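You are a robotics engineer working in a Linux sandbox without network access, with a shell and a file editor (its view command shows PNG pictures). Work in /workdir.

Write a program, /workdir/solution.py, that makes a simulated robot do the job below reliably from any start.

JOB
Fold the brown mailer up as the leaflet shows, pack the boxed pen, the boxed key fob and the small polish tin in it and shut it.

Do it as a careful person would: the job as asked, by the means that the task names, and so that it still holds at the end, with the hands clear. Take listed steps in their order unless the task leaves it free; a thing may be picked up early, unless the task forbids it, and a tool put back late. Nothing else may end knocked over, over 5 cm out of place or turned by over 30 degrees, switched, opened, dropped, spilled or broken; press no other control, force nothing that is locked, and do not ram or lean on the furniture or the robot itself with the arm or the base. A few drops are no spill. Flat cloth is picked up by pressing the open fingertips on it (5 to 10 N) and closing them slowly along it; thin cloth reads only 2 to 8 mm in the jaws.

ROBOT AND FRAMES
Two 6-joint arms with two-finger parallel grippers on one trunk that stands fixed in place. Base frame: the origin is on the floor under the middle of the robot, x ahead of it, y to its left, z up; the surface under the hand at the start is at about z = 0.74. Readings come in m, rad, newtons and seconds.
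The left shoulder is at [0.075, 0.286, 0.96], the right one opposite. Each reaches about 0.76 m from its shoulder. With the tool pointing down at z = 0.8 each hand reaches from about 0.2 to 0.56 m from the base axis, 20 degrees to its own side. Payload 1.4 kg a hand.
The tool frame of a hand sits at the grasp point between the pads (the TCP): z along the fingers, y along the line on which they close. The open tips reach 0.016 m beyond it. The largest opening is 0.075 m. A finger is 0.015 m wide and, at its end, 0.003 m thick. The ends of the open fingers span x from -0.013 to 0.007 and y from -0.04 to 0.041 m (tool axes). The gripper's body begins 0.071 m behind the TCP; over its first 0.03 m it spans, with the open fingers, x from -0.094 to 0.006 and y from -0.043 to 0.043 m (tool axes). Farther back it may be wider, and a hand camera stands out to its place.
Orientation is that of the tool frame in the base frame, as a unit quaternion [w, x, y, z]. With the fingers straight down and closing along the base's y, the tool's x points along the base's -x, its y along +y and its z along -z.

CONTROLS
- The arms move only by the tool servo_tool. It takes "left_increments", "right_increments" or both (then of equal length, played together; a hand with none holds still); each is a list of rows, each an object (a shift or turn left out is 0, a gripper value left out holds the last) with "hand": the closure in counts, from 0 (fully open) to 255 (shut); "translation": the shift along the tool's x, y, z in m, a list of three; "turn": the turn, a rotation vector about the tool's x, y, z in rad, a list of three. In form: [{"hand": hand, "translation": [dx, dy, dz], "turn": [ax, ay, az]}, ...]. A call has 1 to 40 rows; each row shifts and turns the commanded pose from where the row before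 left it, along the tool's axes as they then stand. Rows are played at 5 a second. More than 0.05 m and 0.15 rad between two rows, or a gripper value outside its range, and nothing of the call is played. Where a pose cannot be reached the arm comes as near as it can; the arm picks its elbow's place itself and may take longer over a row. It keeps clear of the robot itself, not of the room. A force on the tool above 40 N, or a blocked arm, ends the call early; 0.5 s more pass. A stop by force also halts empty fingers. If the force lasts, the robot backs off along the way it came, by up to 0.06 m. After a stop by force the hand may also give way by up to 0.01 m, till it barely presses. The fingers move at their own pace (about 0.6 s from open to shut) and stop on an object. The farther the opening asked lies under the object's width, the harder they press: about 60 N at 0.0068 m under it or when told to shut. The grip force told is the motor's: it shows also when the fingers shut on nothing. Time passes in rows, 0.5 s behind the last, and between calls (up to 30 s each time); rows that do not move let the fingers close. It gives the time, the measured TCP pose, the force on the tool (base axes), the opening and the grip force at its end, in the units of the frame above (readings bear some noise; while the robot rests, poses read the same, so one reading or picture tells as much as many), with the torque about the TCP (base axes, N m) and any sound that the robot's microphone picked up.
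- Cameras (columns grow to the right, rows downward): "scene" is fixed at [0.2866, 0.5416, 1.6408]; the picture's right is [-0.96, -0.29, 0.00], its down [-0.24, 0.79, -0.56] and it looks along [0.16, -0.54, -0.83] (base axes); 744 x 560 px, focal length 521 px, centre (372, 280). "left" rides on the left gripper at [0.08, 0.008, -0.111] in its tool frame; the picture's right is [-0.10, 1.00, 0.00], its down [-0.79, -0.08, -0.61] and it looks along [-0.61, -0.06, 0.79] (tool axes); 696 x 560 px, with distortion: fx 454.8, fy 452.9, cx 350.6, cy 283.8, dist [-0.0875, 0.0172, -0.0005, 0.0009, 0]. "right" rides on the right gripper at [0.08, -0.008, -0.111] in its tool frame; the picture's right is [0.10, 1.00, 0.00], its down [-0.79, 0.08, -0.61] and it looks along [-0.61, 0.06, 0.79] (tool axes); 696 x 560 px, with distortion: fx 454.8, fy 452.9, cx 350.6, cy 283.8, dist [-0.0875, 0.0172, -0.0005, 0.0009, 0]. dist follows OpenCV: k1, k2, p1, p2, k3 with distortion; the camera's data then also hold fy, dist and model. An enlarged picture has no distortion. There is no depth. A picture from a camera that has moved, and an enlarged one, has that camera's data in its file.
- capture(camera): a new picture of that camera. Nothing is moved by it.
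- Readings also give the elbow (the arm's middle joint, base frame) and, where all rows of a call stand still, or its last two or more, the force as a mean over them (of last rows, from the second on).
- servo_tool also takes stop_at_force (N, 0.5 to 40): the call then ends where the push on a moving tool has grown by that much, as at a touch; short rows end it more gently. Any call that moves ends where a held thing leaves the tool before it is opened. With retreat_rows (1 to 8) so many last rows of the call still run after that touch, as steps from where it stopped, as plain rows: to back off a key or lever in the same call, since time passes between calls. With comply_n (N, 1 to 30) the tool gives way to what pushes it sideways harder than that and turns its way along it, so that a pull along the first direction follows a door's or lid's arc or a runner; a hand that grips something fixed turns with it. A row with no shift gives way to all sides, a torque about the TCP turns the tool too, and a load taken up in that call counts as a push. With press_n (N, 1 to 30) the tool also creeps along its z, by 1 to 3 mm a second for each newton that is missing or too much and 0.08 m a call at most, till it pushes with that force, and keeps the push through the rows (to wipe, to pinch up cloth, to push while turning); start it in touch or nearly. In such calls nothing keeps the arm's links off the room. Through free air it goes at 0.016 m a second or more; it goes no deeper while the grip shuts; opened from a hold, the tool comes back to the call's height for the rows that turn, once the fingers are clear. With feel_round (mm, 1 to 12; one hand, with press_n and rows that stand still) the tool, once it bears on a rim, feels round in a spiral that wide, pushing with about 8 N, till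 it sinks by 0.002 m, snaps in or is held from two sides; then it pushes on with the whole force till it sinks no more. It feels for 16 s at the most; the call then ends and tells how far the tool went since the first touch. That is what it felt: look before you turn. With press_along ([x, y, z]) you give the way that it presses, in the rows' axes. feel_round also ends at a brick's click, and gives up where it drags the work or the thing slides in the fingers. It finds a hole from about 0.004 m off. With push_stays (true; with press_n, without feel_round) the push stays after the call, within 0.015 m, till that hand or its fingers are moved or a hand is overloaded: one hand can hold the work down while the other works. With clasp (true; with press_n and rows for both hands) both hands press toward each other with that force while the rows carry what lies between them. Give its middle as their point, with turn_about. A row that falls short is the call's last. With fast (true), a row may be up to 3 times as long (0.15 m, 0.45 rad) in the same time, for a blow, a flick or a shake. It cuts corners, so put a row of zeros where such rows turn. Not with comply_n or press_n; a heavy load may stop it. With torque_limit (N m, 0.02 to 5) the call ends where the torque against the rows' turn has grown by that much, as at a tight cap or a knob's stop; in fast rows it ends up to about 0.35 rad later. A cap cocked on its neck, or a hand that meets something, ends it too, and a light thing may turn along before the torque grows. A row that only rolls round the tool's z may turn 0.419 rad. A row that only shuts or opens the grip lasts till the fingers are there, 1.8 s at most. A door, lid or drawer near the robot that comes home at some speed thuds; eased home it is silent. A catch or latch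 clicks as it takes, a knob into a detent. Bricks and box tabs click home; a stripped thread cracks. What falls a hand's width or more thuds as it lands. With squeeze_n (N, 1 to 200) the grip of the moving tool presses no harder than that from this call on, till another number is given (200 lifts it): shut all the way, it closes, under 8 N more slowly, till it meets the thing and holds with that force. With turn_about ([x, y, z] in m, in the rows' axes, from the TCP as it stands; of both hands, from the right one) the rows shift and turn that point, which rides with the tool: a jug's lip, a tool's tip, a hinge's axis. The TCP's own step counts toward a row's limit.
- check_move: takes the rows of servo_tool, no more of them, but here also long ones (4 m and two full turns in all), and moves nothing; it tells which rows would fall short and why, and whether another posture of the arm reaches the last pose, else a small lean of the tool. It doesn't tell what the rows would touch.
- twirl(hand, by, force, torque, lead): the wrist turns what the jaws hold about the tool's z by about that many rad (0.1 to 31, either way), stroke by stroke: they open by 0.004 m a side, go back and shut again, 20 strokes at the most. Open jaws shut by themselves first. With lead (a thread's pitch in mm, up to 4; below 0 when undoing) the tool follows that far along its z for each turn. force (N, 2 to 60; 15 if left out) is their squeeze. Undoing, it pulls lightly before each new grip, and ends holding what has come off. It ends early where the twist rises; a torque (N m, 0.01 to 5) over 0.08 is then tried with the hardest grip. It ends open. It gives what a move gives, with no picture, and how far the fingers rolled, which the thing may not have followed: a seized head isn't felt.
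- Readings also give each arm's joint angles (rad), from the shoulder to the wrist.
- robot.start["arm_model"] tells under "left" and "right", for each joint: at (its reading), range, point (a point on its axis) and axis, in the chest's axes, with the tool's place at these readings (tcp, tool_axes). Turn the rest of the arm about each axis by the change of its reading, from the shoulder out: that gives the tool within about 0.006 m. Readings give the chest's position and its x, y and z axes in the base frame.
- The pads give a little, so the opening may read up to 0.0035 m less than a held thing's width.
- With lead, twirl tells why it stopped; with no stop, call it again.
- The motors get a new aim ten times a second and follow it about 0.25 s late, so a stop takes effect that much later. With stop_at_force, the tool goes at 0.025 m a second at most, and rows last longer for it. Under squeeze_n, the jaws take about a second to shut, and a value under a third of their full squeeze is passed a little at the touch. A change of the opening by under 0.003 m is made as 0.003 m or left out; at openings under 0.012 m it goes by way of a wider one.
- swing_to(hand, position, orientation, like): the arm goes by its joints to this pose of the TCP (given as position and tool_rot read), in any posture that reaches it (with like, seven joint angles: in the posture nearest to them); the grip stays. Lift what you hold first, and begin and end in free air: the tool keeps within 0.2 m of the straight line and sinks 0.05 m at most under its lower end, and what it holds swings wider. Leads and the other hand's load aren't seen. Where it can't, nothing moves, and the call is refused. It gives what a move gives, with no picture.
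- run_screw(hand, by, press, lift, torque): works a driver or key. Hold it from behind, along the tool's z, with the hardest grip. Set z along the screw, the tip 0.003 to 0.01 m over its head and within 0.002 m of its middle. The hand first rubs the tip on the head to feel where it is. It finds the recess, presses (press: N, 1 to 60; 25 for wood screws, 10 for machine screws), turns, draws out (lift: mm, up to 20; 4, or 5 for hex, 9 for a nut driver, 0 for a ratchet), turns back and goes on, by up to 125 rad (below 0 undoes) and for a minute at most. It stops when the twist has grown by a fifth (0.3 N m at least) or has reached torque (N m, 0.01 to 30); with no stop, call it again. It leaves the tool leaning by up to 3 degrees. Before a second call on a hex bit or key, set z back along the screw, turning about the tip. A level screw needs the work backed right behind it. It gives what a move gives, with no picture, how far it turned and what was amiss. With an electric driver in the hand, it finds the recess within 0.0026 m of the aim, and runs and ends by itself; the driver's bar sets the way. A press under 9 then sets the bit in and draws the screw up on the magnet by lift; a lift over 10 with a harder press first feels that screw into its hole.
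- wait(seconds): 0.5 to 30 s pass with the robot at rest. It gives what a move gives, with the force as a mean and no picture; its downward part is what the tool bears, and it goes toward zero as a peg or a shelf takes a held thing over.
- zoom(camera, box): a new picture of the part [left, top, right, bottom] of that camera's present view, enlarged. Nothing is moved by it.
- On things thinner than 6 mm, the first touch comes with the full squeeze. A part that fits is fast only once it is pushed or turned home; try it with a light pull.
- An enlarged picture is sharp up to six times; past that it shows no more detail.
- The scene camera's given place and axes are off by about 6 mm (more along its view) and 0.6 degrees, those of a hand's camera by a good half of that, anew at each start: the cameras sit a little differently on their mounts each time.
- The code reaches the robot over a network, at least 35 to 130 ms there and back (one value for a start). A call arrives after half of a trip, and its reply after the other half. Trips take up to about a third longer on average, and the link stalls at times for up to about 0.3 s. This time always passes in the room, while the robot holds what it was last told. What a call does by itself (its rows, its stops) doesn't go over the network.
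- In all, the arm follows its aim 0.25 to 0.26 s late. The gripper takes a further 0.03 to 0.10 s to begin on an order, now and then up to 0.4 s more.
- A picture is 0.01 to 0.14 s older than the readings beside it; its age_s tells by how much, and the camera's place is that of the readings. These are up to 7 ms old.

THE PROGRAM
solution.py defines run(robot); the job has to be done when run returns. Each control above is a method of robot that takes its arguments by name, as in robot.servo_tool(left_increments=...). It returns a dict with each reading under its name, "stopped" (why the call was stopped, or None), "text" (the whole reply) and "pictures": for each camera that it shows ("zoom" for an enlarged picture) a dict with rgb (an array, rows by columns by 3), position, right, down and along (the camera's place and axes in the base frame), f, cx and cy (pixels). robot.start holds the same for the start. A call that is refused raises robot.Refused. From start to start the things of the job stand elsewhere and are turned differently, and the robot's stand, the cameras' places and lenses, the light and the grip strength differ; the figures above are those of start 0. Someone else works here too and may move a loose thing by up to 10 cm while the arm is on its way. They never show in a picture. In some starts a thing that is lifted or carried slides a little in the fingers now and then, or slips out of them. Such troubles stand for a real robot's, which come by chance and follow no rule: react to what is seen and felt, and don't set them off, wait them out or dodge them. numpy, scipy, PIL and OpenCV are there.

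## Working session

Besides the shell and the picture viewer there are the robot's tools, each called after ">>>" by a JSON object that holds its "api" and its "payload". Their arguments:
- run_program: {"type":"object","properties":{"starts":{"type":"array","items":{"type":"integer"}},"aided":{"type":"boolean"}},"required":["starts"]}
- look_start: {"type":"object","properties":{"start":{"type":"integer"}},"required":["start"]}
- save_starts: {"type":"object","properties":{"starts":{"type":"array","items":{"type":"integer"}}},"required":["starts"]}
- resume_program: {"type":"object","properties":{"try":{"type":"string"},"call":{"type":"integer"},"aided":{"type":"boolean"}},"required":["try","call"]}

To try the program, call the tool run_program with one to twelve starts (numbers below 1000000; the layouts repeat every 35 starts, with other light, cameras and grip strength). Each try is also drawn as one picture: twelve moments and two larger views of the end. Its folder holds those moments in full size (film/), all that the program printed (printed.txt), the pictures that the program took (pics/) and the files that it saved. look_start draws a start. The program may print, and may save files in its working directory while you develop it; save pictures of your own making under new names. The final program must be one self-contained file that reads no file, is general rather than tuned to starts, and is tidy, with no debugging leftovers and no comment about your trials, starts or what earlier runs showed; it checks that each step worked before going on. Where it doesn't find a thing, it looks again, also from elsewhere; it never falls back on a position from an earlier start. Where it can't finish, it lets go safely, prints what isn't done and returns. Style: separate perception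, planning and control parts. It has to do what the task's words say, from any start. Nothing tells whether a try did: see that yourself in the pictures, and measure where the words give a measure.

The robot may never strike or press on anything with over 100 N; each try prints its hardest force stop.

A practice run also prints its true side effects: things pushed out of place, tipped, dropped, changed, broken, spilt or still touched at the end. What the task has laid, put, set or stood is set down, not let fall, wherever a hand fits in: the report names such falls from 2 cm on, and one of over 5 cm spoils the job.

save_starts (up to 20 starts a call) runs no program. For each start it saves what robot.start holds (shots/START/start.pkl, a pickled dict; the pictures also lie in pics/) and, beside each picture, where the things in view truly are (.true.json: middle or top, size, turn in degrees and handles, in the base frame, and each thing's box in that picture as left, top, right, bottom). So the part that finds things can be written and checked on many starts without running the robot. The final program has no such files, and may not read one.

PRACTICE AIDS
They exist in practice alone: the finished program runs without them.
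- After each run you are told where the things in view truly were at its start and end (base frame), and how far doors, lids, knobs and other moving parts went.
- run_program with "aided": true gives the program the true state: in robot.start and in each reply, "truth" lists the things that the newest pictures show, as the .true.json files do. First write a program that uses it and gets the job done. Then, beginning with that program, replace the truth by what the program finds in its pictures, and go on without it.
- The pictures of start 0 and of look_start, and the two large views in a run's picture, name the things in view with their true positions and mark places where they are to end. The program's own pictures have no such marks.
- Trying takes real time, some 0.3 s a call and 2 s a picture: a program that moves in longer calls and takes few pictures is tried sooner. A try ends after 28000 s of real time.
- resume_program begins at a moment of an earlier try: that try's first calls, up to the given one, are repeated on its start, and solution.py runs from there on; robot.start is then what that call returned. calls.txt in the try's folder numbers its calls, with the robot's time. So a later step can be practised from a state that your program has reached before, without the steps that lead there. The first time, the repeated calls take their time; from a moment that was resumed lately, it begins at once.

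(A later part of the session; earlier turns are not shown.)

```bash
cd /workdir && sed -n 1,430p src/moves.py
```

```text
from plan import *
# ======================================================================================================================
# Planning: moves on the mailer. Each holds many candidates side by side until one is picked.
# ======================================================================================================================

KEPT_SHARE, ELASTIC = 0.6, 12
STIFFNESS = 1.0
HOLDING = 15
LOCKING = 10, 16, 22, 28
GAP_TO_HOOK = 0.008
NO_PLAN = -np.inf,


def tip_against(turn, point, direction, half_thickness=0.0025):
    """Pose of the shut gripper whose tip, coming along the direction, just touches the plane through the point."""
    corners = np.array([(x, y * half_thickness, 0) for x in (0.0055, -0.005) for y in (1, -1)])
    lead = (turned(np.swapaxes(turn, -1, -2), direction) @ corners.T).max(-1, keepdims=True)
    return pose(turn, point - direction * lead) @ shift(-Z * TIP)


def aimed_for(chain, tools, force, contact=Z * TIP):
    """Where the soft arm has to be sent so that it pushes with the force."""
    joints = chain.solve(tools)[0]
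    return chain.tool(joints + chain.effort(joints, force, contact) * (1 / GAINS + FLEX))


def crease_torque(name):
    """Torque at which a crease gives way."""
    outline = PANELS[name].outline
    on_crease = np.abs((outline - PANELS[name].hinge[:2]) @ PANELS[name].outward[:2]) < 1e-4
    return STIFFNESS * np.ptp(outline[on_crease] @ PANELS[name].axis[:2])


class Move:
    """Candidates for a move of one hand; the attributes named in varied hold a row for each."""
    varied, refinements = (), ()
    liking = 0

    def pick(self, which):
        move = copy(self)
        for name in self.varied:
            setattr(move, name, getattr(self, name)[which])
        return move

    def stations(self):
        raise NotImplementedError

    def swept(self):
        """Spheres of the picked candidate's arm all along the move."""
        return np.array([station.spheres(self.hand, ...) for station in self.stations()])


class Press(Move):
    """The shut fingertips press on a level panel while the world goes through the given states."""
    varied = ('turn', 'spot', 'liking')
    width = 0

    def __init__(self, hand, worlds, spots, likings=0):
        turns = orientations(62.5, 12.5)
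        which, where = grid(range(len(turns)), range(len(spots)))
        self.hand, self.worlds = hand, worlds
        self.turn, self.spot = turns[which], np.c_[spots, np.full(len(spots), CARD)][where]
        self.liking = -0.15 * self.turn[:, 2, 2] + np.broadcast_to(likings, len(spots))[where]

    def at(self, place, height=0.0):
        return tip_against(self.turn, apply(place, self.spot) + Z * height, -Z)

    def clear(self, place):
        return self.at(place, 0.009) @ shift(-Z * 0.04)

    def strain(self, move):
        """How near the mailer is to spinning or tipping under this hold during the other hand's move."""
        place, worst = self.worlds[0].place, 0
        for point, force in move.loads():
            point, force = apply(inv(place), point), turned(inv(place), force)
            moment = np.cross(point - self.spot, force)
            bearing = self.spot[..., :2] + moment[..., 1::-1] * [1, -1] / (HOLDING - force[2])
            beyond = np.abs(bearing) - np.stack(np.broadcast_arrays(0.045, np.maximum(np.abs(self.spot[..., 1]), 0.08)), -1)
            worst = np.maximum(worst, np.abs(moment[..., 2]) + 10 * np.maximum(beyond, 0).max(-1))
        return worst

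    def stations(self):
        touch = [name for name, frame in self.worlds[0].frames().items() if frame[2, 2] > 0.995] + ['table']
        aimed = aimed_for(self.worlds[0].chains[self.hand], self.at(self.worlds[-1].place), -Z * HOLDING)
        return ([Station(aimed, 0, self.worlds[0].emptied(), ['table'], 0.5)]
                + [Station(self.at(world.place), 0, world, touch) for world in self.worlds[::-1]]
                + [Station(self.clear(world.place), 0, world) for world in (self.worlds[0], self.worlds[-1])])


class Clamp(Move):
    """The fingers take the finished side wall on their side while the world goes through the given states."""
    varied = ('turn', 'spot', 'liking')
    width, squeeze = 0.036, 25

    def __init__(self, hand, worlds):
        pitch, x, z = grid(np.arange(0, 76, 7.5), np.arange(-0.04, 0.001, 0.01), (0.048, 0.056))
        self.hand, self.worlds = hand, worlds
        self.touch = carried(f'{hand} outer wall') + [f'{hand} front ear', f'{hand} back ear']
        self.turn = rot(Y, -pitch * DEG) @ axes(-Z, -X)
        self.spot = np.c_[x, np.full(len(x), 0.1 * SIGN[hand]), z]
        self.liking = -10 * (z - 0.048)

    def at(self, place, height=0.0):
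        return place @ pose(self.turn, self.spot + Z * height) @ shift(-Z * TIP)

    def clear(self, place):
        return self.at(place, 0.02) @ shift(-Z * 0.045)

    def strain(self, move):
        return 0

    def stations(self):
        first, last = self.worlds[0], self.worlds[-1]
        return ([Station(self.at(world.place), 0.012, world, self.touch, 0.08) for world in self.worlds[::-1]]
                + [Station(self.at(world.place), self.width, world, self.touch, 0.08) for world in (first, last)]
                + [Station(self.clear(world.place), self.width, world) for world in (first, last)])


class FrontClamp(Clamp):
    """The fingers take the front wall and hold it upright."""
    width, squeeze = 0.05, 45

    def __init__(self, hand, worlds):
        lean, facing, y = grid(np.arange(-60, 61, 7.5), (1, -1), (0.035, 0.05, 0.065))
        self.hand, self.worlds, self.touch = hand, worlds, ['front wall']
        self.turn = rot(X, lean * DEG) @ rot(Y, -2 * DEG) @ axes(-Z, facing[:, None] * Y)
        self.spot = np.c_[np.full(len(y), -0.063), y * SIGN[hand], np.full(len(y), 0.046)]
        self.liking = -0.003 * np.abs(lean) - 3 * np.abs(y - 0.05)


class Sweep(Move):
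    """A fingertip turns a panel about its crease by way of a spot on that panel or on one that it carries."""
    on_table, stiffer, softest = False, 1.0, 0.5

    def __init__(self, hand, world, name, carrier, end):
        self.hand, self.world, self.name, self.carrier = hand, world, name, carrier
        self.start, self.end = world.folds[name], end
        self.way, self.axis = np.sign(end - self.start), world.crease(name)[1]
        self.between = [each for each in carried(name)[1:] if carrier in carried(each)]
        self.stop = 90 if 'outer wall' in name else np.inf

    def bent(self, angle):
        """The share of its full torque with which the crease resists."""
        return np.clip((angle - self.start) / (ELASTIC + 0.6 * self.start), -1, 1)

    def loaded(self, angle):
        """The world with the panel pushed to this angle. Past its stop, the creases farther out take the rest."""
        folds = {self.name: min(angle, self.stop)}
        for name in self.between:
            fold = self.world.folds[name] + self.bent(angle) * (5 + 4 * np.cos(min(angle, 90) * DEG))
            folds[name] = fold + (90 - fold) * max(angle - self.stop, 0) / 180
        return self.world.but(folds=folds)

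    def relaxed(self, angle, share=1):
        """The world as the creases spring back from that push."""
        folds = self.loaded(angle).folds
        for name in [self.name] + self.between:
            rest = max(self.world.folds[name], KEPT_SHARE * (folds[name] - ELASTIC))
            folds[name] += share * (rest - folds[name])
        return self.world.but(folds=folds)

    def turn_in(self, world):
        swing = sum(world.folds[name] - self.world.folds[name] for name in [self.name] + self.between
                    if PANELS[name].axis @ PANELS[self.name].axis > 0.9)
        return rot(self.follow, swing * DEG) @ self.turn

    def angles(self):
        return np.linspace(self.start, self.end, int(abs(self.end - self.start) / 22) + 2)

    def worlds(self):
        return [self.loaded(angle) for angle in self.angles()] + [self.relaxed(self.end)]

    def loads(self):
        return [(apply(self.loaded(a).frames()[self.carrier], self.spot), self.push(a)) for a in self.angles()]

    def lever(self, angle):
        """From the crease that is being bent to the spot."""
        world = self.loaded(angle)
        point, axis = world.crease(self.name if angle <= self.stop else self.between[0])
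        arm = apply(world.frames()[self.carrier], self.spot) - point
        return arm - axis * (arm @ axis)[..., None]

    def ahead(self, angle):
        return unit(np.cross(self.axis, self.lever(angle)))

    def resistance(self, angle):
        return self.bent(angle) * crease_torque(self.name) / np.linalg.norm(self.lever(angle))

    def push(self, angle):
        """Force that it takes to keep the panel at this angle."""
        return self.ahead(angle) * self.resistance(angle) * self.stiffer

    def exits(self):
        return self.world, self.relaxed(self.end)

    def station(self, world):
        return Station(self.at(world), self.width, world, self.touch, self.reach)

    def stations(self):
        return ([self.station(self.loaded(angle)) for angle in self.angles()]
                + [Station(self.clear(world), self.width, world) for world in self.exits()])


class Hook(Sweep):
    """The pad of an open finger takes a panel by its edge: by friction while it lies flat, else from behind."""
    varied = ('turn', 'follow', 'side', 'spot', 'liking')
    preload = 4

    def __init__(self, hand, world, name, carrier, end, spots, outward, width=OPEN):
        super().__init__(hand, world, name, carrier, end)
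        self.outward, self.width = unit(np.r_[outward, 0]), width
        frame = world.frames()[carrier]
        raised = apply(frame, np.r_[spots[0], 0])[2] - TABLE
        self.on_table = raised < GAP_TO_HOOK
        self.depth = np.clip(raised - (0.001 if self.on_table else 0.0035), 0, 0.013)
        self.touch, self.reach = carried(name) + ['table'], 0.018 + self.depth
        along = turned(frame, np.cross(Z, self.outward))
        level = unit(np.cross(along, Z))
        tilt, lean, skew, follow, facing, where = grid(*self.choices(raised), (1, -1), range(len(spots)))
        square = axes(-Z, facing[:, None] * along)
        self.turn = rot(Z, skew * DEG) @ rot(along, tilt * DEG) @ rot(level, lean * DEG) @ square
        self.side, self.follow = np.sign(square[:, :, 1] @ level), np.outer(follow, self.axis)
        self.spot = np.c_[spots, np.zeros(len(spots))][where]
        self.liking = -0.003 * np.abs(lean) - 0.008 * np.abs(skew) - 0.002 * np.abs(tilt - 12)
        if self.on_table:
            rise, lead = self.turn[:, 2, 0], self.turn[:, :, 0] @ turned(frame, self.outward)
            self.liking += 0.4 * follow - np.abs(rise) * np.where(np.sign(rise) * lead > 0.07, 1.5, 8)
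        self.liking += world.whim(len(tilt))

    def choices(self, raised):
        """Tilts under the edge, leans along it, skews, and shares of the panel's turn that the hand may follow."""
        if raised < GAP_TO_HOOK:
            return (10, 14), np.arange(-15, 16, 5), (-10, -5, 0, 5, 10), (0.6, 0.9)
        if self.start < 22:
            return (10, 20, 30), np.arange(-30, 31, 10), (-5, 0, 5), (0.15, 0.3, 0.5)
        return np.arange(-15, 61, 15), np.arange(-60, 61, 15), (-20, 0, 20), (0, 0.25, 0.5)

    def at(self, world, off=0.0):
        frame, turn = world.frames()[self.carrier], self.turn_in(world)
        normal, along = frame[:3, 2], turned(frame, np.cross(Z, self.outward))
        finger = turn[..., 2] - along * (turn[..., 2] @ along)[..., None]
        finger = unit(finger - normal * np.maximum(finger @ normal, 0)[..., None])
        side = np.asarray(self.side)[..., None]
        point = apply(frame, self.spot) + finger * self.depth + np.maximum(turn[..., 1] * side, [-1, -1, 0]) * off
        lowest = TABLE + 0.005 * np.abs(turn[..., 2, 0])
        grounded = self.on_table and world.folds[self.name] == self.start
        point[..., 2] = lowest if grounded else np.maximum(point[..., 2], lowest)
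        return pose(turn, point) @ shift(-Z * TIP - Y * side * self.width / 2)

    def clear(self, world):
        return self.at(world, 0.016) @ shift(-Z * (0.02 + self.depth))

    def inward(self, angle):
        return -turned(self.loaded(angle).frames()[self.carrier], self.outward)

    def push(self, angle):
        """Force on the panel: what turns it, and a push towards the crease that keeps the pad on the edge."""
        world = self.loaded(angle)
        slant = -self.turn_in(world)[:, 2] @ world.frames()[self.carrier][:3, 2]
        needed = 1 if self.on_table else np.clip(1.5 * slant - 0.8, 0, 1)
        return super().push(angle) + self.inward(angle) * self.preload * needed


class Push(Sweep):
    """The shut fingertips push on a panel's face."""
    varied = ('turn', 'follow', 'spot', 'liking')
    refinements = 0.15, 0.1, 0.06
    width, reach, softest = 0, 0.04, 0.2

    def __init__(self, hand, world, name, carrier, end, spots):
        super().__init__(hand, world, name, carrier, end)
        turns, self.touch = orientations(90, 18, 10), [carrier]
        which, follow, where = grid(range(len(turns)), (0, 0.3, 0.6, 0.9), range(len(spots)))
        self.follow, self.liking = np.outer(follow, self.axis), world.whim(len(which)) - 0.1 * follow - 0.1 * where
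        self.turn = rot(self.follow, (self.start - end) / 2 * DEG) @ turns[which]
        self.spot = np.c_[spots, np.full(len(spots), CARD * (self.way < 0))][where]

    def scattered(self, spread, copies=16):
        """The candidates, each along with others like it."""
        move = self.pick(np.repeat(np.arange(len(self.turn)), copies))
        first, last = np.random.default_rng(0).normal(0, spread, (2, len(move.turn), 3))
        first[::copies] = last[::copies] = 0
        move.turn = rot(first) @ move.turn
        move.follow = move.follow + (last - first) / max(abs(self.end - self.start) * DEG, 1)
        return move

    def at(self, world, off=0.0):
        frame = world.frames()[self.carrier]
        direction = self.way * frame[:3, 2]
        return tip_against(self.turn_in(world), apply(frame, self.spot) - direction * off, direction)

    def clear(self, world):
        return self.at(world, 0.016) @ shift(-Z * 0.03)

    def station(self, world):
        """The finger's flank may meet the panel's edge, but must not reach far through its plane."""
        frame = world.frames()[self.carrier] @ shift(Z * (0.012 if self.way > 0 else -0.029))
        return super().station(world.but(things={'beyond': Slab(frame, PANELS[self.carrier].sides, 0.02)}))


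class Ear(Push):
    """Pushes an ear in. Late in the push its wall gives way outwards."""

    def __init__(self, hand, world, name, end):
        self.wall = PANELS[name].parent
        spots = np.array([(0.09, 0.139), (0.096, 0.139)]) * [1 if 'back' in name else -1, SIGN[hand]]
        super().__init__(hand, world, name, name, end, spots)

    def loaded(self, angle):
        upright = self.world.folds[self.wall]
        return self.world.but(folds={self.name: angle, self.wall: np.interp(angle, (100, self.end), (upright, min(upright, 68)))})


class Rock(Push):
    """Pressing on the raised lid rocks the blank on its back crease, so that its front comes off the table."""

    def __init__(self, hand, world):
        spots = [(x, y * SIGN[hand]) for x in (0.16, 0.18) for y in (0.02, 0.06)]
        super().__init__(hand, world, 'back wall', 'lid', world.folds['back wall'] - 17, spots)

    def loaded(self, angle):
        return rocked(self.world, self.start - angle)

    def relaxed(self, angle, share=1):
        return self.loaded(angle + share * (self.start - angle))

    def resistance(self, angle):
        return -0.3


class Recline(Push):
    """Bends the lid back, out of the way of the side walls."""

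    def __init__(self, hand, world, end):
        super().__init__(hand, world, 'lid', 'lid', end, [(0.22, y * SIGN[hand]) for y in (0, 0.04, 0.08)])

    def relaxed(self, angle, share=1):
        return self.loaded(angle * (1 - 0.8 * share))

    def resistance(self, angle):
        return -0.6


class Prop(Hook):
    """A finger goes under the front wall while the blank is rocked, and bears it when the floor is pressed down."""
    preload = 1

    def __init__(self, hand, rock):
        spots = [(-0.1315, y * SIGN[hand]) for y in (0.04, 0.075)]
        super().__init__(hand, rock.world.but(folds={'front wall': 27}), 'front wall', 'front wall', 42, spots, (-1, 0))
        self.depth, self.reach, self.lifted = 0.018, 0.036, rock.loaded(rock.end)
        self.liking = self.liking + 0.8 * self.turn[:, :, 2] @ self.world.place[:3, 0]

    def choices(self, raised):
        return np.arange(25, 51, 5), np.arange(-30, 31, 10), (-20, -10, 0, 10, 20), (0,)

    def bent(self, angle):
        return 1

    def relaxed(self, angle, share=1):
        return self.loaded(angle + share * (KEPT_SHARE * (angle - ELASTIC) - angle))

    def stations(self):
        return super().stations() + [Station(tools, self.width, self.lifted, self.touch, self.reach)
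                                     for tools in (self.at(self.world), self.clear(self.world))]


class Roll(Sweep):
    """One of the open fingers rolls an inner wall over and down, until the two stand on either side of the wall.

    The hand leans so far that its heel can then press on the wall's top."""
    varied = ('turn', 'spot', 'liking')
    width, follow, reach = OPEN, np.zeros(3), 0.075

    def __init__(self, hand, world):
        super().__init__(hand, world, f'{hand} outer wall', f'{hand} inner wall', 228)
        self.touch = carried(self.name) + [f'{hand} front ear', f'{hand} back ear']
        self.thrust = 0.2 * world.place[:3, 0] - Z
        pitch, skew, x = grid((42, 45, 48), (-6, 0, 6), (0.015, 0.025))
        self.turn = world.place[:3, :3] @ rot(Z, skew * DEG) @ rot(Y, -pitch * DEG) @ axes(-Z, -X)
        self.spot = np.c_[x, np.full(len(x), 0.228 * SIGN[hand]), 0 * x]
        self.liking = -0.01 * np.abs(pitch - 45) - 0.03 * np.abs(skew) + 5 * x

    def at(self, world, off=0.0):
        frame = world.frames()[self.carrier]
        direction = frame[:3, 2]
        corner = tip_against(self.turn, apply(frame, self.spot) - direction * off, direction, 0.0015)
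        return corner @ shift(Y * SIGN[self.hand] * (OPEN / 2 + 0.0015))

    def astride(self, height=0.006):
        """Where the fingers close on the double wall, with the heel so far above it."""
        heel = self.spot * X + [-0.06, 0.1 * SIGN[self.hand], HEIGHT + CARD + height]
        return pose(self.turn, apply(self.world.place, heel)) @ shift(-HEEL)

    def clear(self, world):
        return shift(turned(world.frames()[self.carrier], Y * SIGN[self.hand] * 0.035)) @ self.at(world, 0.018)

    def exits(self):
        return self.world,

    def finished(self):
        """The double wall draws both ears in, and their walls with them."""
        return self.loaded(270).but(folds=dict.fromkeys(['front wall', 'back wall'] + self.touch[3:], 88))

    def worlds(self):
        return [self.loaded(angle) for angle in self.angles()]

    def stations(self):
        done = self.finished()
        aimed = aimed_for(self.world.chains[self.hand], self.astride(0), self.thrust * LOCKING[-1], HEEL)
        return super().stations() + [Station(self.astride(), OPEN, done, self.touch, 0.11),
                                     Station(aimed, 0, done.emptied(), ['table'], 0.5),
                                     Station(shift(Z * 0.075) @ self.astride(), 0.05, done)]


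class Wing(Sweep):
    """One of the open fingers turns a lid wing in until the jaws can squeeze it flat on the lid."""
    varied = ('turn', 'side', 'spot', 'liking')
    width, follow, reach = OPEN, np.zeros(3), 0.06

    def __init__(self, hand, world):
        name = f'{hand} lid wing'
        super().__init__(hand, world, name, name, 128)
        self.touch = [name]
        pitch, skew, self.side = grid(np.arange(0, 56, 5), (-8, 0, 8), (1, -1))
        inward = axes(-Y * SIGN[hand], np.outer(self.side, -X * SIGN[hand]))
        self.turn = world.frames()['lid'][:3, :3] @ rot(X, skew * DEG) @ rot(Z, -pitch * SIGN[hand] * DEG) @ inward
        self.side = np.sign(self.turn[:, :, 1] @ world.frames()['lid'][:3, 2])
        self.spot = np.tile([0.192, 0.139 * SIGN[hand], 0], (len(pitch), 1))
        self.liking = -0.004 * pitch - 0.02 * np.abs(skew)
```

```bash
cd /workdir && sed -n 431,860p src/moves.py
```

```text
    def loaded(self, angle):
        sway = 13 * self.bent(angle) * np.cos(angle * DEG) * np.interp(angle, (self.end, 160), (1, 0))
        return self.world.but(folds={self.name: angle, 'lid': self.world.folds['lid'] + sway})

    def relaxed(self, angle, share=1):
        world = self.loaded(angle + share * (95 - angle))
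        return world.but(folds={'lid': world.folds['lid'] * (1 - share) + self.world.folds['lid'] * share})

    def at(self, world, off=0.0, width=OPEN):
        frame = world.frames()[self.carrier]
        corner = tip_against(self.turn, apply(frame, self.spot) - frame[:3, 2] * off, frame[:3, 2], 0.0015)
        return corner @ shift(-Y * np.asarray(self.side)[..., None] * (width / 2 + 0.0015))

    def clear(self, world):
        return self.at(world, 0.016) @ shift(-Z * 0.035)

    def squeezing(self):
        """Poses and openings with which the jaws close on wing and lid."""
        widths = np.linspace(OPEN, 0.012, 8)
        angles = np.linspace(self.end, 172, 8)
        return [self.at(self.loaded(angle), 0, width) for angle, width in zip(angles, widths)], widths

    def stations(self):
        flat = Station(self.squeezing()[0][-1], 0.012, self.loaded(172), [self.name, 'lid'], 0.09)
        return super().stations() + [flat]


class Flap(Sweep):
    """The fingers take the tuck flap by its faces and bend it while the lid leans back."""
    varied = ('grasp', 'spot', 'liking')
    width, reach = 0.04, 0.05

    def __init__(self, hand, world, end=120, recline=-60):
        super().__init__(hand, world, 'tuck flap', 'tuck flap', end)
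        self.touch, self.recline = ['tuck flap'], recline - world.folds['lid']
        skew, facing, y = grid(np.arange(-45, 46, 15), (1, -1), (-0.04, 0, 0.04))
        self.grasp = rot(Z, skew * DEG) @ axes(-X, facing[:, None] * Y)
        self.spot = np.c_[np.full(len(y), 0.28), y, np.full(len(y), CARD / 2)]
        self.liking = -0.002 * np.abs(skew) - 2 * np.abs(y)

    @property
    def turn(self):
        return self.at(self.world)[..., :3, :3]

    def loaded(self, angle):
        share = (angle - self.start) / (self.end - self.start)
        return self.world.but(folds={self.name: angle, 'lid': self.world.folds['lid'] + share * self.recline})

    def relaxed(self, angle, share=1):
        world = super().relaxed(angle, share)
        bend = world.folds['lid'] - self.world.folds['lid']
        return world.but(folds={'lid': world.folds['lid'] - share * 0.55 * bend})

    def at(self, world, off=0.0):
        return world.frames()[self.carrier] @ pose(self.grasp, self.spot) @ shift(-Z * (TIP + off))

    def clear(self, world):
        return self.at(world, 0.055)

    def push(self, angle):
        return -3 * self.bent(angle) * self.loaded(angle).frames()['lid'][:3, 2]


PITCHES = np.arange(-52.5, 53, 7.5)


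def grasp_on_item(pitch):
    """Pose of the tool in the frame of the item that it holds across."""
    turn = rot(X, pitch * DEG) @ axes(-Z, Y)
    return pose(turn, np.multiply.outer(0.003 + 0.005 * np.abs(turn[..., 2, 0]), Z)) @ shift(-Z * TIP)


class Take(Move):
    """The fingers close across an item. One that is hard to reach is taken askew and turns as they close."""
    varied = ('pitch', 'tools', 'liking')

    def __init__(self, hand, world, name):
        self.hand, self.world, self.name, across = hand, world, name, ITEMS[name][0]
        self.width = min(across + 0.034, OPEN)
        yaws, skews = (np.arange(0, 360, 15), [0]) if name == 'tin' else ((0, 180), (-30, -15, 0, 15, 30))
        self.pitch, yaw, skew, tilt = grid(PITCHES, yaws, skews, (-14, -7, 0, 7, 14))
        raised = np.outer(np.abs(np.sin(tilt * DEG)) * (across / 2 + 0.006), Z)
        turn = rot(Z, (yaw + skew) * DEG) @ rot(Y, tilt * DEG)
        self.tools = world.things[name].frame @ pose(turn, raised) @ grasp_on_item(self.pitch)
        self.liking = -0.002 * np.abs(self.pitch) - 0.015 * np.abs(skew) - 0.03 * np.abs(tilt)

    def above(self, height=0.05):
        return shift(Z * height) @ self.tools @ shift(-Z * height / 3)

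    def stations(self):
        world = self.world.without(self.name)
        return [Station(self.tools, self.width, world, ['board', 'table', 'floor'], 0.03),
                Station(self.above(), self.width, self.world)]


def free_spots(world, name):
    """Where an item may be set down, as x, y, turn and liking: the pen at the back, the others side by side."""
    xs, ys, yaws = {'fob': (np.arange(-0.016, 0.031, 0.002), (-0.044, -0.036, -0.028, 0.028, 0.036, 0.044), (0, 180)),
                    'pen': (np.arange(0.024, 0.035, 0.002), (-0.006, 0, 0.006), (0, 180)),
                    'tin': (np.arange(-0.02, 0.029, 0.004), np.arange(-0.05, 0.051, 0.01), np.arange(0, 360, 30))}[name]
    x, y, yaw = grid(xs, ys, yaws)
    outlines = apply(world.place, outline_of_item(name) + np.c_[x, y, 0 * x + 0.01][:, None])
    room = np.min([world.things[other].distance(outlines).min(1) for other in world.packed() if other != name]
                  + [np.full(len(x), 0.01)], 0)
    liking = 25 * room + {'pen': 60 * x - 10 * np.abs(y), 'fob': 10 * np.abs(y), 'tin': 0}[name]
    return np.c_[x, y, yaw, liking][room > 0.002]


class Put(Move):
    """The hand sets the item that it holds down in the mailer."""
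    varied = ('pitch', 'put', 'liking')

    def __init__(self, hand, world, name, pitches, likings=0):
        self.hand, self.world, self.name, across = hand, world.without(name), name, ITEMS[name][0]
        spots, self.width = free_spots(world, name), across + 0.006
        tilts = (-20, -10, 0, 10, 20) if name == 'tin' else np.arange(-30, 31, 5)
        which, tilt, raised, where = grid(range(len(pitches)), tilts, (0.005, 0.013), range(len(spots)))
        x, y, yaw, liking = spots[where].T
        raised = np.maximum(raised, np.abs(np.sin(tilt * DEG)) * (across / 2 + 0.003) + 0.002)
        self.put = world.place @ pose(rot(Z, yaw * DEG) @ rot(Y, tilt * DEG), np.c_[x, y, CARD + raised])
        self.pitch = np.asarray(pitches)[which]
        self.liking = liking + np.broadcast_to(likings, len(pitches))[which] - 0.003 * np.abs(tilt) - 15 * raised

    def at(self, height=0.0):
        """The way in leans towards the front, clear of the lid."""
        return shift(height * (Z - 0.25 * self.world.place[:3, 0])) @ self.put @ grasp_on_item(self.pitch)

    def cargo(self):
        return apply(inv(grasp_on_item(self.pitch)), outline_of_item(self.name, 16))

    def stations(self):
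        return [Station(self.at(height), self.width, self.world, ['floor', 'table']) for height in (0, 0.03, 0.095)]


class Shut(Move):
    """The open fingers come down astride the fold between lid and tuck flap, and lead the flap into the box.

    The rear fingertip bears so near the lid's crease that it outweighs the flap's push, and the box stays put."""
    varied = ('lean', 'facing', 'first', 'upright', 'spot', 'liking')
    reach, rear, flap, tucked = 0.048, 0.0726, 115, 63

    def __init__(self, hand, world):
        self.hand, self.world = hand, world
        self.lean, self.facing, self.first, self.upright, y = grid(
            np.arange(-52.5, 53, 7.5), (1, -1), (0, 10, 20), (-10, -5, 0), (-0.02, 0, 0.02))
        self.spot = np.outer(y, Y)
        self.liking = -0.003 * np.abs(self.lean) - 0.002 * self.first - 0.03 * self.upright - 3 * np.abs(y)

    def state(self, lid, flap):
        return self.world.but(folds={'lid': lid, 'tuck flap': flap})

    def states(self):
        """Lid angle, flap angle, and how far the rear finger stands off the lid, all along the move."""
        lid, flap = self.world.folds['lid'], self.world.folds['tuck flap']
        over = max(lid + 4, 21)
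        return np.array([(lid, flap, 1), (lid + 0.3 * (over - lid), flap + 9, 1), (over, flap + 17, 1),
                         (over + 4, flap + 27, 0), (max(over + 6, 33), 100, 0), (max(over + 8, 41), self.flap, 0),
                         (54, self.flap, 0), (self.tucked, self.flap - 2, 0)])

    def holding(self, front, pitch, width):
        """Pose of the hand with its front fingertip at that point."""
        turn = rot(Y, -pitch * DEG)
        tips = pose(turn @ rot(X, self.lean * DEG) @ axes(-Z, np.multiply.outer(self.facing, Y)), front + self.spot)
        return self.world.place @ shift(turn[..., 0] * np.asarray(width)[..., None] / 2) @ tips @ shift(-Z * TIP)

    def at(self, lid, flap, apart):
        """Tool pose and opening with a fingertip on each side of the fold."""
        frames = panel_frames(self.state(lid, flap).folds)
        front = apply(frames['tuck flap'], PANELS['tuck flap'].hinge * X + X * self.reach)
        early = np.interp(lid + flap, (40, 90), (1, 0))
        pitch = np.maximum(early * self.first + (1 - early) * self.upright, lid - 51)
        closing, normal = turned(rot(Y, -pitch * DEG), X), frames['lid'][:3, 2]
        chord = (apply(frames['lid'], X * 0.2) - front) @ normal / (closing @ normal)
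        width = np.minimum(chord + apart * (OPEN - chord), OPEN)
        return self.holding(front, pitch, width), width

    def pressing(self, lid, rear, pitch=3):
        """Pose of the open hand whose rear fingertip bears on the lid so far behind the fold."""
        tip = apply(panel_frames(self.state(lid, 90).folds)['lid'], (PANELS['tuck flap'].hinge - rear) * X)
        return self.holding(tip - rot(Y, -pitch * DEG) @ X * OPEN, pitch, OPEN)

    def clear(self):
        behind = -self.world.frames()['tuck flap'][:3, 2] * 0.02
        return shift(behind + Z * 0.02) @ self.at(*self.states()[0])[0]

    def away(self):
        return shift(Z * 0.07) @ self.pressing(90, 0.04) @ shift(-Z * 0.04)

    def stations(self):
        touch = ['lid', 'tuck flap', 'front wall']
        leading = [(*self.at(*state), self.state(*state[:2])) for state in self.states()]
        return ([Station(tools, np.mean(width), world, touch, 0.06) for tools, width, world in leading]
                + [Station(self.pressing(lid, rear), OPEN, self.state(lid, 92), touch, 0.06)
                   for lid, rear in ((80, self.rear), (90, 0.04))]
                + [Station(self.clear(), OPEN, self.world), Station(self.away(), OPEN, self.state(90, 90))])


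def ranked(move, others=None):
    """The possible candidates, best first, with their merits."""
    merits = rate(move.hand, move.stations(), others)
    for spread in move.refinements:
        move = move.pick(np.argsort(-merits - move.liking)[:30]).scattered(spread)
        merits = rate(move.hand, move.stations(), others)
    order = np.argsort(-merits - move.liking)
    order = order[merits[order] > GOOD_ENOUGH]
    return move.pick(order), merits[order]


def best(move, others=None):
    """The best candidate of the move, after its score."""
    move, merits = ranked(move, others)
    return (merits[0] + move.liking[0], move.pick(0)) if len(merits) else NO_PLAN


def best_pair(move, holder, tries=14):
    """The best candidates of a move and of the other hand's hold that keep clear of each other, after their score."""
    move, merits = ranked(move)
    if not len(merits):
        return NO_PLAN
    holder, hold_merits = ranked(holder)
    plan = NO_PLAN
    if len(hold_merits):
        some = np.unique(np.geomspace(1, len(hold_merits), 500).astype(int) - 1)
        holder, hold_merits = holder.pick(some), hold_merits[some]
        held = np.array([station.spheres(holder.hand, ...) for station in holder.stations()[:2]])
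        for k in np.unique(np.geomspace(1, len(merits), tries).astype(int) - 1):
            one = move.pick(k)
            if merits[k] + one.liking + holder.liking.max() <= plan[0]:
                break
            both = np.minimum(np.minimum(hold_merits, merits[k]), merit(apart(held, one.swept()).min(0)))
            scores = np.where(both > GOOD_ENOUGH, both + holder.liking + one.liking - holder.strain(one), -np.inf)
            if scores.max() > plan[0]:
                plan = scores.max(), one, holder.pick(scores.argmax())
    return plan


class Gaze(Move):
    """The hand's camera looks from free air at a point, which shows so many rad above the picture's middle."""
    varied = ('tools', 'liking')

    def __init__(self, hand, world, point, mount, distances, steepest, above):
        turns = orientations(steepest, 15)
        which, distance = grid(range(len(turns)), distances)
        cameras = pose(turns[which] @ rot(X, -above), point - turns[which][:, :, 2] * distance[:, None])
        self.hand, self.world, self.tools, self.liking = hand, world, cameras @ inv(mount), np.zeros(len(which))

    def stations(self):
        return [Station(tools, OPEN, self.world) for tools in (self.tools, self.tools @ shift(Z * 0.03))]


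# ======================================================================================================================
# Planning: the next moves towards each goal. A plan is its score followed by its moves.
# ======================================================================================================================

PARKED = {'left': pose(rot(Z, 0.9) @ rot(Y, -0.3) @ axes(-Z, -X), [0.29, 0.58, 0.97]),
          'right': pose(rot(Z, -0.2) @ rot(Y, -0.3) @ axes(-Z, -X), [0.36, -0.4, 0.97])}
FLOOR_SPOTS = [(x, y) for x in (-0.03, -0.01, 0.01, 0.03) for y in (-0.08, -0.03, 0.03, 0.08)]


def top(plans):
    return max(plans, key=lambda plan: plan[0])


def first_of(plans):
    """The first plan that is good, else the best."""
    found = NO_PLAN
    for plan in plans:
        found = top([found, plan])
        if found[0] > 0.3:
            break
    return found


def lies_flat(side, world):
    return edge_height(world, f'{side} inner wall', (0, 0.249 * SIGN[side])) < 0.005


def side_spots(side, world):
    spots = [(x, y * SIGN[side]) for x in (-0.04, -0.02, 0, 0.02, 0.04) for y in (0.125, 0.145, 0.165)]
    return spots if lies_flat(side, world) else []


def pressed(move, spots=()):
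    """Plan for the move while the other hand presses on the floor or on one of the further spots."""
    return best_pair(move, Press(OTHER[move.hand], move.worlds(), FLOOR_SPOTS + list(spots)))


def clamped(move):
    return best_pair(move, Clamp(OTHER[move.hand], move.worlds()))


def edge_height(world, carrier, spot):
    return apply(panel_frames(world.folds)[carrier], np.r_[spot, 0])[2]


def plan_back_wall(world, peak):
    spots = [(0.2372, 0.112), (0.2345, 0.1195)]
    hook = partial(Hook, 'left', world, 'back wall', 'left lid wing', spots=spots, outward=(0.94, 0.34))
    if edge_height(world, 'left lid wing', spots[0]) < GAP_TO_HOOK:
        return first_of(pressed(hook(end)) for end in (45, 30))
    return pressed(hook(90)) if world.folds['back wall'] < 22 else pressed(hook(peak, width=0.032), side_spots('right', world))


def plan_rocking(world):
    """One hand rocks the blank, the other props the front wall, and the first then presses the floor down."""
    plans = [NO_PLAN]
    for hand in HANDS:
        score, *rock = best(Rock(hand, world))
        if rock:
            prop = Prop(OTHER[hand], *rock)
            prop = prop.pick(rate(prop.hand, prop.stations()[:1], rock[0].swept()) > GOOD_ENOUGH)
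            other, *pair = best_pair(prop, Press(hand, prop.worlds(), [(x, y) for x, y in FLOOR_SPOTS if abs(x) < 0.02]))
            plans.append((min(score + 0.5, other), *rock, *pair))
    return top(plans)


def plan_front_wall(world, peak):
    spots = [(-0.1315, y) for y in (-0.075, -0.04, 0.04, 0.075)]
    hook = partial(Hook, world=world, name='front wall', carrier='front wall', spots=spots, outward=(-1, 0))
    if world.folds['front wall'] < 22:
        return top(pressed(hook(hand, end=90)) for hand in HANDS)
    return top(pressed(hook(hand, end=peak, width=0.032), side_spots(OTHER[hand], world)) for hand in HANDS)


def plan_ear(name, world, peak):
    side = name.split()[0]
    return pressed(Ear(side, world, name, peak), side_spots(OTHER[side], world))


def plan_reclining(world):
    return top(clamped(Recline(hand, world, -14)) for hand in HANDS if is_locked(OTHER[hand], world))


def plan_side_wall(side, world):
    carrier, spots = f'{side} inner wall', [(x, 0.249 * SIGN[side]) for x in (0, -0.03, 0.03)]
    hook = partial(Hook, side, world, f'{side} outer wall', carrier, spots=spots, outward=(0, SIGN[side]))
    if edge_height(world, carrier, spots[0]) < GAP_TO_HOOK:
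        return pressed(hook(30))
    return first_of(pressed(hook(end)) for end in (105, 76))


def is_locked(side, world):
    return sum(world.folds[name] for name in carried(f'{side} outer wall')) > 255


def plan_roll(side, world):
    if is_locked(OTHER[side], world):
        return clamped(Roll(side, world))
    roll = Roll(side, world.but(folds={'front wall': 88}))
    plan = best_pair(roll, FrontClamp(OTHER[side], [world] + roll.worlds()))
    return plan if plan[1:] or world.folds['front wall'] < 76 else pressed(Roll(side, world))


def plan_wing(side, world):
    return clamped(Wing(side, world))


def plan_flap(world):
    return top(clamped(Flap(hand, world)) for hand in HANDS)


def plan_packing(name, world):
    for hand in HANDS[::-1]:
        take, merits = ranked(Take(hand, world, name))
        pitches, first = np.unique(take.pitch, return_index=True)
        score, *put = best(Put(hand, world, name, pitches, (merits + take.liking)[first] - 1)) if len(first) else NO_PLAN
        if put:
            return score, take.pick(first[list(pitches).index(put[0].pitch)]), put[0]
    return NO_PLAN


def plan_shutting(world):
    return top(best(Shut(hand, world)) for hand in HANDS)


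def plan_drag(world, goal):
    """Holds with which the mailer slides to the goal: a clamp on a finished wall, or else a press of each hand."""
    worlds = [world.moved(place) for place in places_between(world.place, goal, 3)]
    if any(is_locked(side, world) for side in HANDS):
        return top(best(Clamp(side, worlds)) for side in HANDS if is_locked(side, world))
    scores, presses = [], []
    for hand in HANDS[::-1]:
        ys = (0.07, 0.14, 0.21) if lies_flat(hand, world) else (0.04, 0.08)
        spots = [(x, y * SIGN[hand]) for x in (-0.02, 0, 0.03) for y in ys]
        press = Press(hand, worlds, spots, [-abs(abs(y) - 0.14) - abs(x) for x, y in spots])
        press.liking -= 3 * np.abs(press.turn[:, 2, 1])
        score, *press = best(press, presses[0].swept() if presses else None)
        if not press:
            return NO_PLAN
        scores, presses = scores + [score], presses + press
    return min(scores), *presses


def plan_lookout(arm, world, points, steepest, eyes, shunned, others):
    """A pose near the present joints from which the hand sees the points, out of the way of the other cameras."""
    hand, mount, joints, middle = arm.hand, arm.mount, arm.joints, (points.min(0) + points.max(0)) / 2
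    gaze, merits = ranked(Gaze(hand, world, middle, mount, (0.35, 0.43), steepest, 0.26), others)
    if not len(merits):
        return PARKED[hand]
    cameras, spheres = gaze.tools @ mount, gaze.stations()[0].spheres(hand, ...)
    local = (points - cameras[:, None, :3, 3]) @ cameras[:, :3, :3]
    own = slice(2 * len(FINGER) + 12)
    seen = ~hidden(local, 0, apply(inv(mount), hand_spheres(np.eye(4), OPEN)[own]), RADII[own] + 0.004)
    seen &= np.all(np.abs(local[..., :2]) < local[..., 2:] * [0.72, 0.58], -1)
    covered = sum(hidden(points, eye, spheres[:, RADII > 0.008], RADII[RADII > 0.008] + 0.02).mean(1) for eye in eyes)
    alike = np.max(unit(cameras[:, :3, 3] - middle) @ unit(np.array(eyes + shunned) - middle).T, 1)
    far = np.linalg.norm((world.chains[hand].solve(gaze.tools)[0] - joints) * [1, 1, 1, 0.5, 0.5, 0.3], axis=1)
    return gaze.tools[np.argmax(merits + 2 * seen.mean(1) - 4 * covered - 5 * np.maximum(alike - 0.8, 0) - 0.2 * far)]


def plan_sightings(hand, world, mount, others, count=7):
    """Poses, with postures as unlike as may be, from which the hand sees the flat blank from close by."""
    gazes = [ranked(Gaze(hand, world, apply(world.place, [x, y * SIGN[hand], 0]), mount, (0.24, 0.3), 45, 0.12), others)
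             for x, y in ((0, 0.1), (0.12, 0.06), (0, -0.05))]
    tools = np.concatenate([gaze.tools[merits > 0.7] for gaze, merits in gazes])
    if len(tools) < count:
        raise Trouble(f'the {hand} hand cannot get over the mailer')
    joints = world.chains[hand].solve(tools)[0] * [1.5, 1.5, 1.5, 1, 1, 0.6]
    chosen = [np.linalg.norm(joints - joints.mean(0), axis=1).argmin()]
    while len(chosen) < count:
        chosen.append(np.linalg.norm(joints[:, None] - joints[chosen], axis=2).min(1).argmax())
    return tools[sorted(chosen, key=lambda k: joints[k, 5])]
```

```bash
cd /workdir && grep -E '^(PLAN|LOOK)|TROUBLE|!!|FORCE|SOUND' runs/092_start9/log.txt | sed -e 's/| real.*//' | cut -c1-190
```

```text
LOOK 39 111s sh0.98 n384 d0 (0.386 0.119 27.1) r0 RFE2 | true  
PLAN fold up the back wall 0.93
LOOK 70 163s sh0.97 n936 d8 (0.387 0.120 27.2) r8 BW9 L-2 LFE4 LWT-2 LIW3 RWT-2 RIW2 | true  
PLAN fold up the back wall 0.71
LOOK 96 220s sh0.95 n950 d1 (0.386 0.119 27.1) r0 BW35 LWT-3 LIW3 | true  
PLAN lift the front wall 1.21
LOOK 126 281s sh0.93 n832 d62 (0.425 0.156 23.9) r0 FW25 BW34 L-3 LWT-7 LIW7 RWT-4 RIW3 | true  
PLAN fold up the back wall 0.28
PLAN drag 0.00
LOOK 152 350s sh0.94 n868 d25 (0.415 0.172 6.7) r0 FW26 BW31 L-2 TF-3 LFE2 LWT-5 LIW6 RFE2 RBE-2 RWT5 RIW-4 | true  
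PLAN fold up the back wall 0.38
LOOK 182 404s sh0.93 n901 d1 (0.414 0.172 6.9) r0 FW26 BW78 L9 LFE2 LBE-2 LWT-4 LIW3 RFE2 RWT3 RIW-5 | true  
PLAN fold up the front wall 0.54
LOOK 209 459s sh0.88 n841 d44 (0.439 0.179 -0.5) r0 FW73 BW77 L9 LWT-5 LIW5 RWT3 RIW-3 | true  
PLAN fold in the right back ear 0.50
LOOK 237 519s sh0.90 n846 d0 (0.439 0.179 -0.5) r0 FW73 BW58 L8 TF2 LLWg2 LWT-4 LIW4 RBE81 RWT-4 RIW4 | true  
PLAN fold in the right front ear 0.67
LOOK 267 580s sh0.89 n841 d1 (0.438 0.179 -0.5) r0 FW56 BW57 L8 TF2 LLWg2 LWT-3 LIW2 RFE82 RBE81 ROW2 RWT-4 RIW2 | true  
PLAN fold up the back wall 0.73
LOOK 291 624s sh0.89 n839 d1 (0.439 0.179 -0.5) r0 FW57 BW59 L7 TF3 RFE82 RBE80 RWT-3 RIW2 | true  
PLAN fold up the back wall 0.77
LOOK 314 666s sh0.88 n844 d1 (0.440 0.179 -0.4) r0 FW56 BW60 L7 TF2 LBE-2 LLWg2 RFE82 RBE81 RWT-4 RIW2 | true  
PLAN fold in the left back ear -inf
PLAN drag 0.00
LOOK 339 732s sh0.91 n824 d16 (0.422 0.152 10.9) r0 FW57 BW61 L8 RFE83 RBE80 | true  
PLAN fold up the back wall 0.78
LOOK 362 768s sh0.90 n755 d2 (0.423 0.153 10.9) r0 FW56 BW62 L7 LWT-2 LIW2 RFE83 RBE80 | true  
PLAN fold in the left back ear 0.30
LOOK 388 812s sh0.91 n784 d0 (0.423 0.153 10.8) r0 FW56 BW56 L7 TF2 LBE80 LWT-2 LIW2 RFE83 RBE80 RWT2 RIW-3 | true  
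PLAN fold up the front wall 0.77
LOOK 411 862s sh0.92 n736 d0 (0.423 0.153 10.9) r0 FW70 BW55 L7 TF2 LBE81 RFE81 RBE80 RWT3 RIW-4 | true  
PLAN fold in the left front ear 0.55
LOOK 438 908s sh0.92 n766 d0 (0.423 0.153 10.9) r0 FW57 BW56 L7 TF2 LFE85 LBE81 LWT-2 LIW2 RFE84 RBE81 RWT4 RIW-5 | true  
PLAN fold up the back wall 0.77
LOOK 463 949s sh0.93 n767 d1 (0.424 0.153 10.8) r0 FW57 BW59 L7 TF2 LFE85 LBE80 LWT-2 LIW2 RFE84 RBE81 RWT4 RIW-6 | true  
PLAN fold up the back wall 0.82
LOOK 487 991s sh0.93 n762 d1 (0.424 0.154 10.7) r0 FW57 BW62 L7 LFE85 LBE81 RFE83 RBE80 RWT5 RIW-6 | true  
PLAN fold up the front wall 0.75
LOOK 511 1041s sh0.91 n687 d0 (0.424 0.154 10.8) r0 FW70 BW62 L7 LFE86 LBE81 LWT-2 RFE81 RBE80 RWT3 RIW-2 | true  
PLAN fold up the right wall 0.87
LOOK 538 1087s sh0.88 n827 d0 (0.424 0.154 10.8) r0 FW71 BW61 L7 TF2 LFE86 LBE80 RFE84 RBE80 RWT13 RIW4 | true  
PLAN fold up the back wall 0.70
LOOK 561 1131s sh0.91 n750 d1 (0.425 0.155 10.8) r0 FW70 BW62 L7 LFE86 LBE81 RFE81 RBE80 ROW2 RWT16 | true  
PLAN fold up the right wall 0.57
LOOK 590 1188s sh0.91 n800 d0 (0.424 0.155 10.8) r0 FW69 BW63 L7 TF2 LFE85 LBE81 LIW-2 RFE83 RBE80 ROW45 RWT17 RIW5 | true  
PLAN fold up the left wall 1.31
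LOOK 616 1233s sh0.90 n794 d0 (0.425 0.155 10.7) r0 FW69 BW63 L7 TF2 LFE85 LBE81 LWT4 LIW-2 RFE83 RBE80 ROW44 RWT17 RIW6 | true  
PLAN fold up the left wall 1.32
LOOK 642 1278s sh0.91 n791 d0 (0.425 0.155 10.7) r0 FW69 BW63 L7 TF2 LFE85 LBE81 LWT13 LIW2 RFE83 RBE80 ROW44 RWT16 RIW7 | true  
PLAN fold up the left wall 0.32
LOOK 670 1326s sh0.91 n722 d0 (0.425 0.155 10.7) r0 FW70 BW63 L7 LFE85 LBE81 LOW44 LWT18 RFE80 RBE80 ROW45 RWT14 RIW8 | true RIW3 
PLAN fold up the back wall 0.74
LOOK 695 1364s sh0.90 n784 d2 (0.426 0.156 10.6) r0 FW69 BW66 L7 LFE85 LBE81 LOW41 LWT19 LIW-2 RFE80 RBE80 ROW41 RWT18 RIW4 | true LIW3 
PLAN fold up the back wall 0.77
LOOK 719 1409s sh0.90 n743 d1 (0.426 0.157 10.5) r0 FW70 BW69 L8 LFE85 LBE81 LOW40 LWT17 RFE81 RBE80 ROW41 RWT17 RIW6 | true  
PLAN roll the right inner wall over 0.55
  TROUBLE the right inner wall does not go down 760 1495s 
LOOK 771 1515s sh0.89 n705 d9 (0.432 0.160 11.4) r0 FW73 BW74 L7 LFE85 LBE81 LOW40 LWT12 LIW5 RFE83 RBE79 ROW51 RWT26 RIW69 | true  
PLAN fold up the back wall 0.76
LOOK 794 1560s sh0.89 n686 d2 (0.434 0.161 11.3) r0 FW72 BW77 L9 LFE85 LBE81 LOW39 LWT15 LIW3 RFE84 RBE79 ROW48 RWT44 RIW50 | true RIW70 
PLAN roll the right inner wall over 0.64
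   FORCE 830 {'right': 30}
LOOK 841 1644s sh0.86 n806 d10 (0.440 0.162 12.4) r0 FW73 BW74 L8 LFE85 LBE81 LOW41 LWT12 LIW3 RFE84 RBE81 ROW11 RWT38 RIW61 | true  
PLAN fold up the back wall 0.74
LOOK 862 1685s sh0.88 n820 d6 (0.443 0.166 12.1) r0 FW72 BW77 L9 LFE85 LBE81 LOW40 LWT13 LIW4 RFE82 RBE81 ROW12 RWT28 RIW71 | true  
PLAN roll the right inner wall over 0.63
   FORCE 898 {'right': 31}
LOOK 909 1765s sh0.87 n788 d9 (0.450 0.168 12.8) r0 FW73 BW74 L8 LFE85 LBE81 LOW39 LWT14 LIW4 RFE83 RBE80 ROW14 RWT16 RIW84 | true RIW74 
PLAN fold up the back wall 0.71
LOOK 930 1798s sh0.89 n810 d1 (0.450 0.168 12.9) r0 FW73 BW77 L8 LFE85 LBE81 LOW39 LWT15 LIW3 RFE83 RBE80 ROW13 RWT21 RIW79 | true  
PLAN roll the right inner wall over 0.66
   FORCE 964 {'right': 30}
LOOK 975 1874s sh0.87 n781 d7 (0.454 0.171 13.8) r0 FW73 BW74 L8 LFE84 LBE81 LOW39 LWT13 LIW4 RFE83 RBE80 ROW11 RWT23 RIW78 | true  
```

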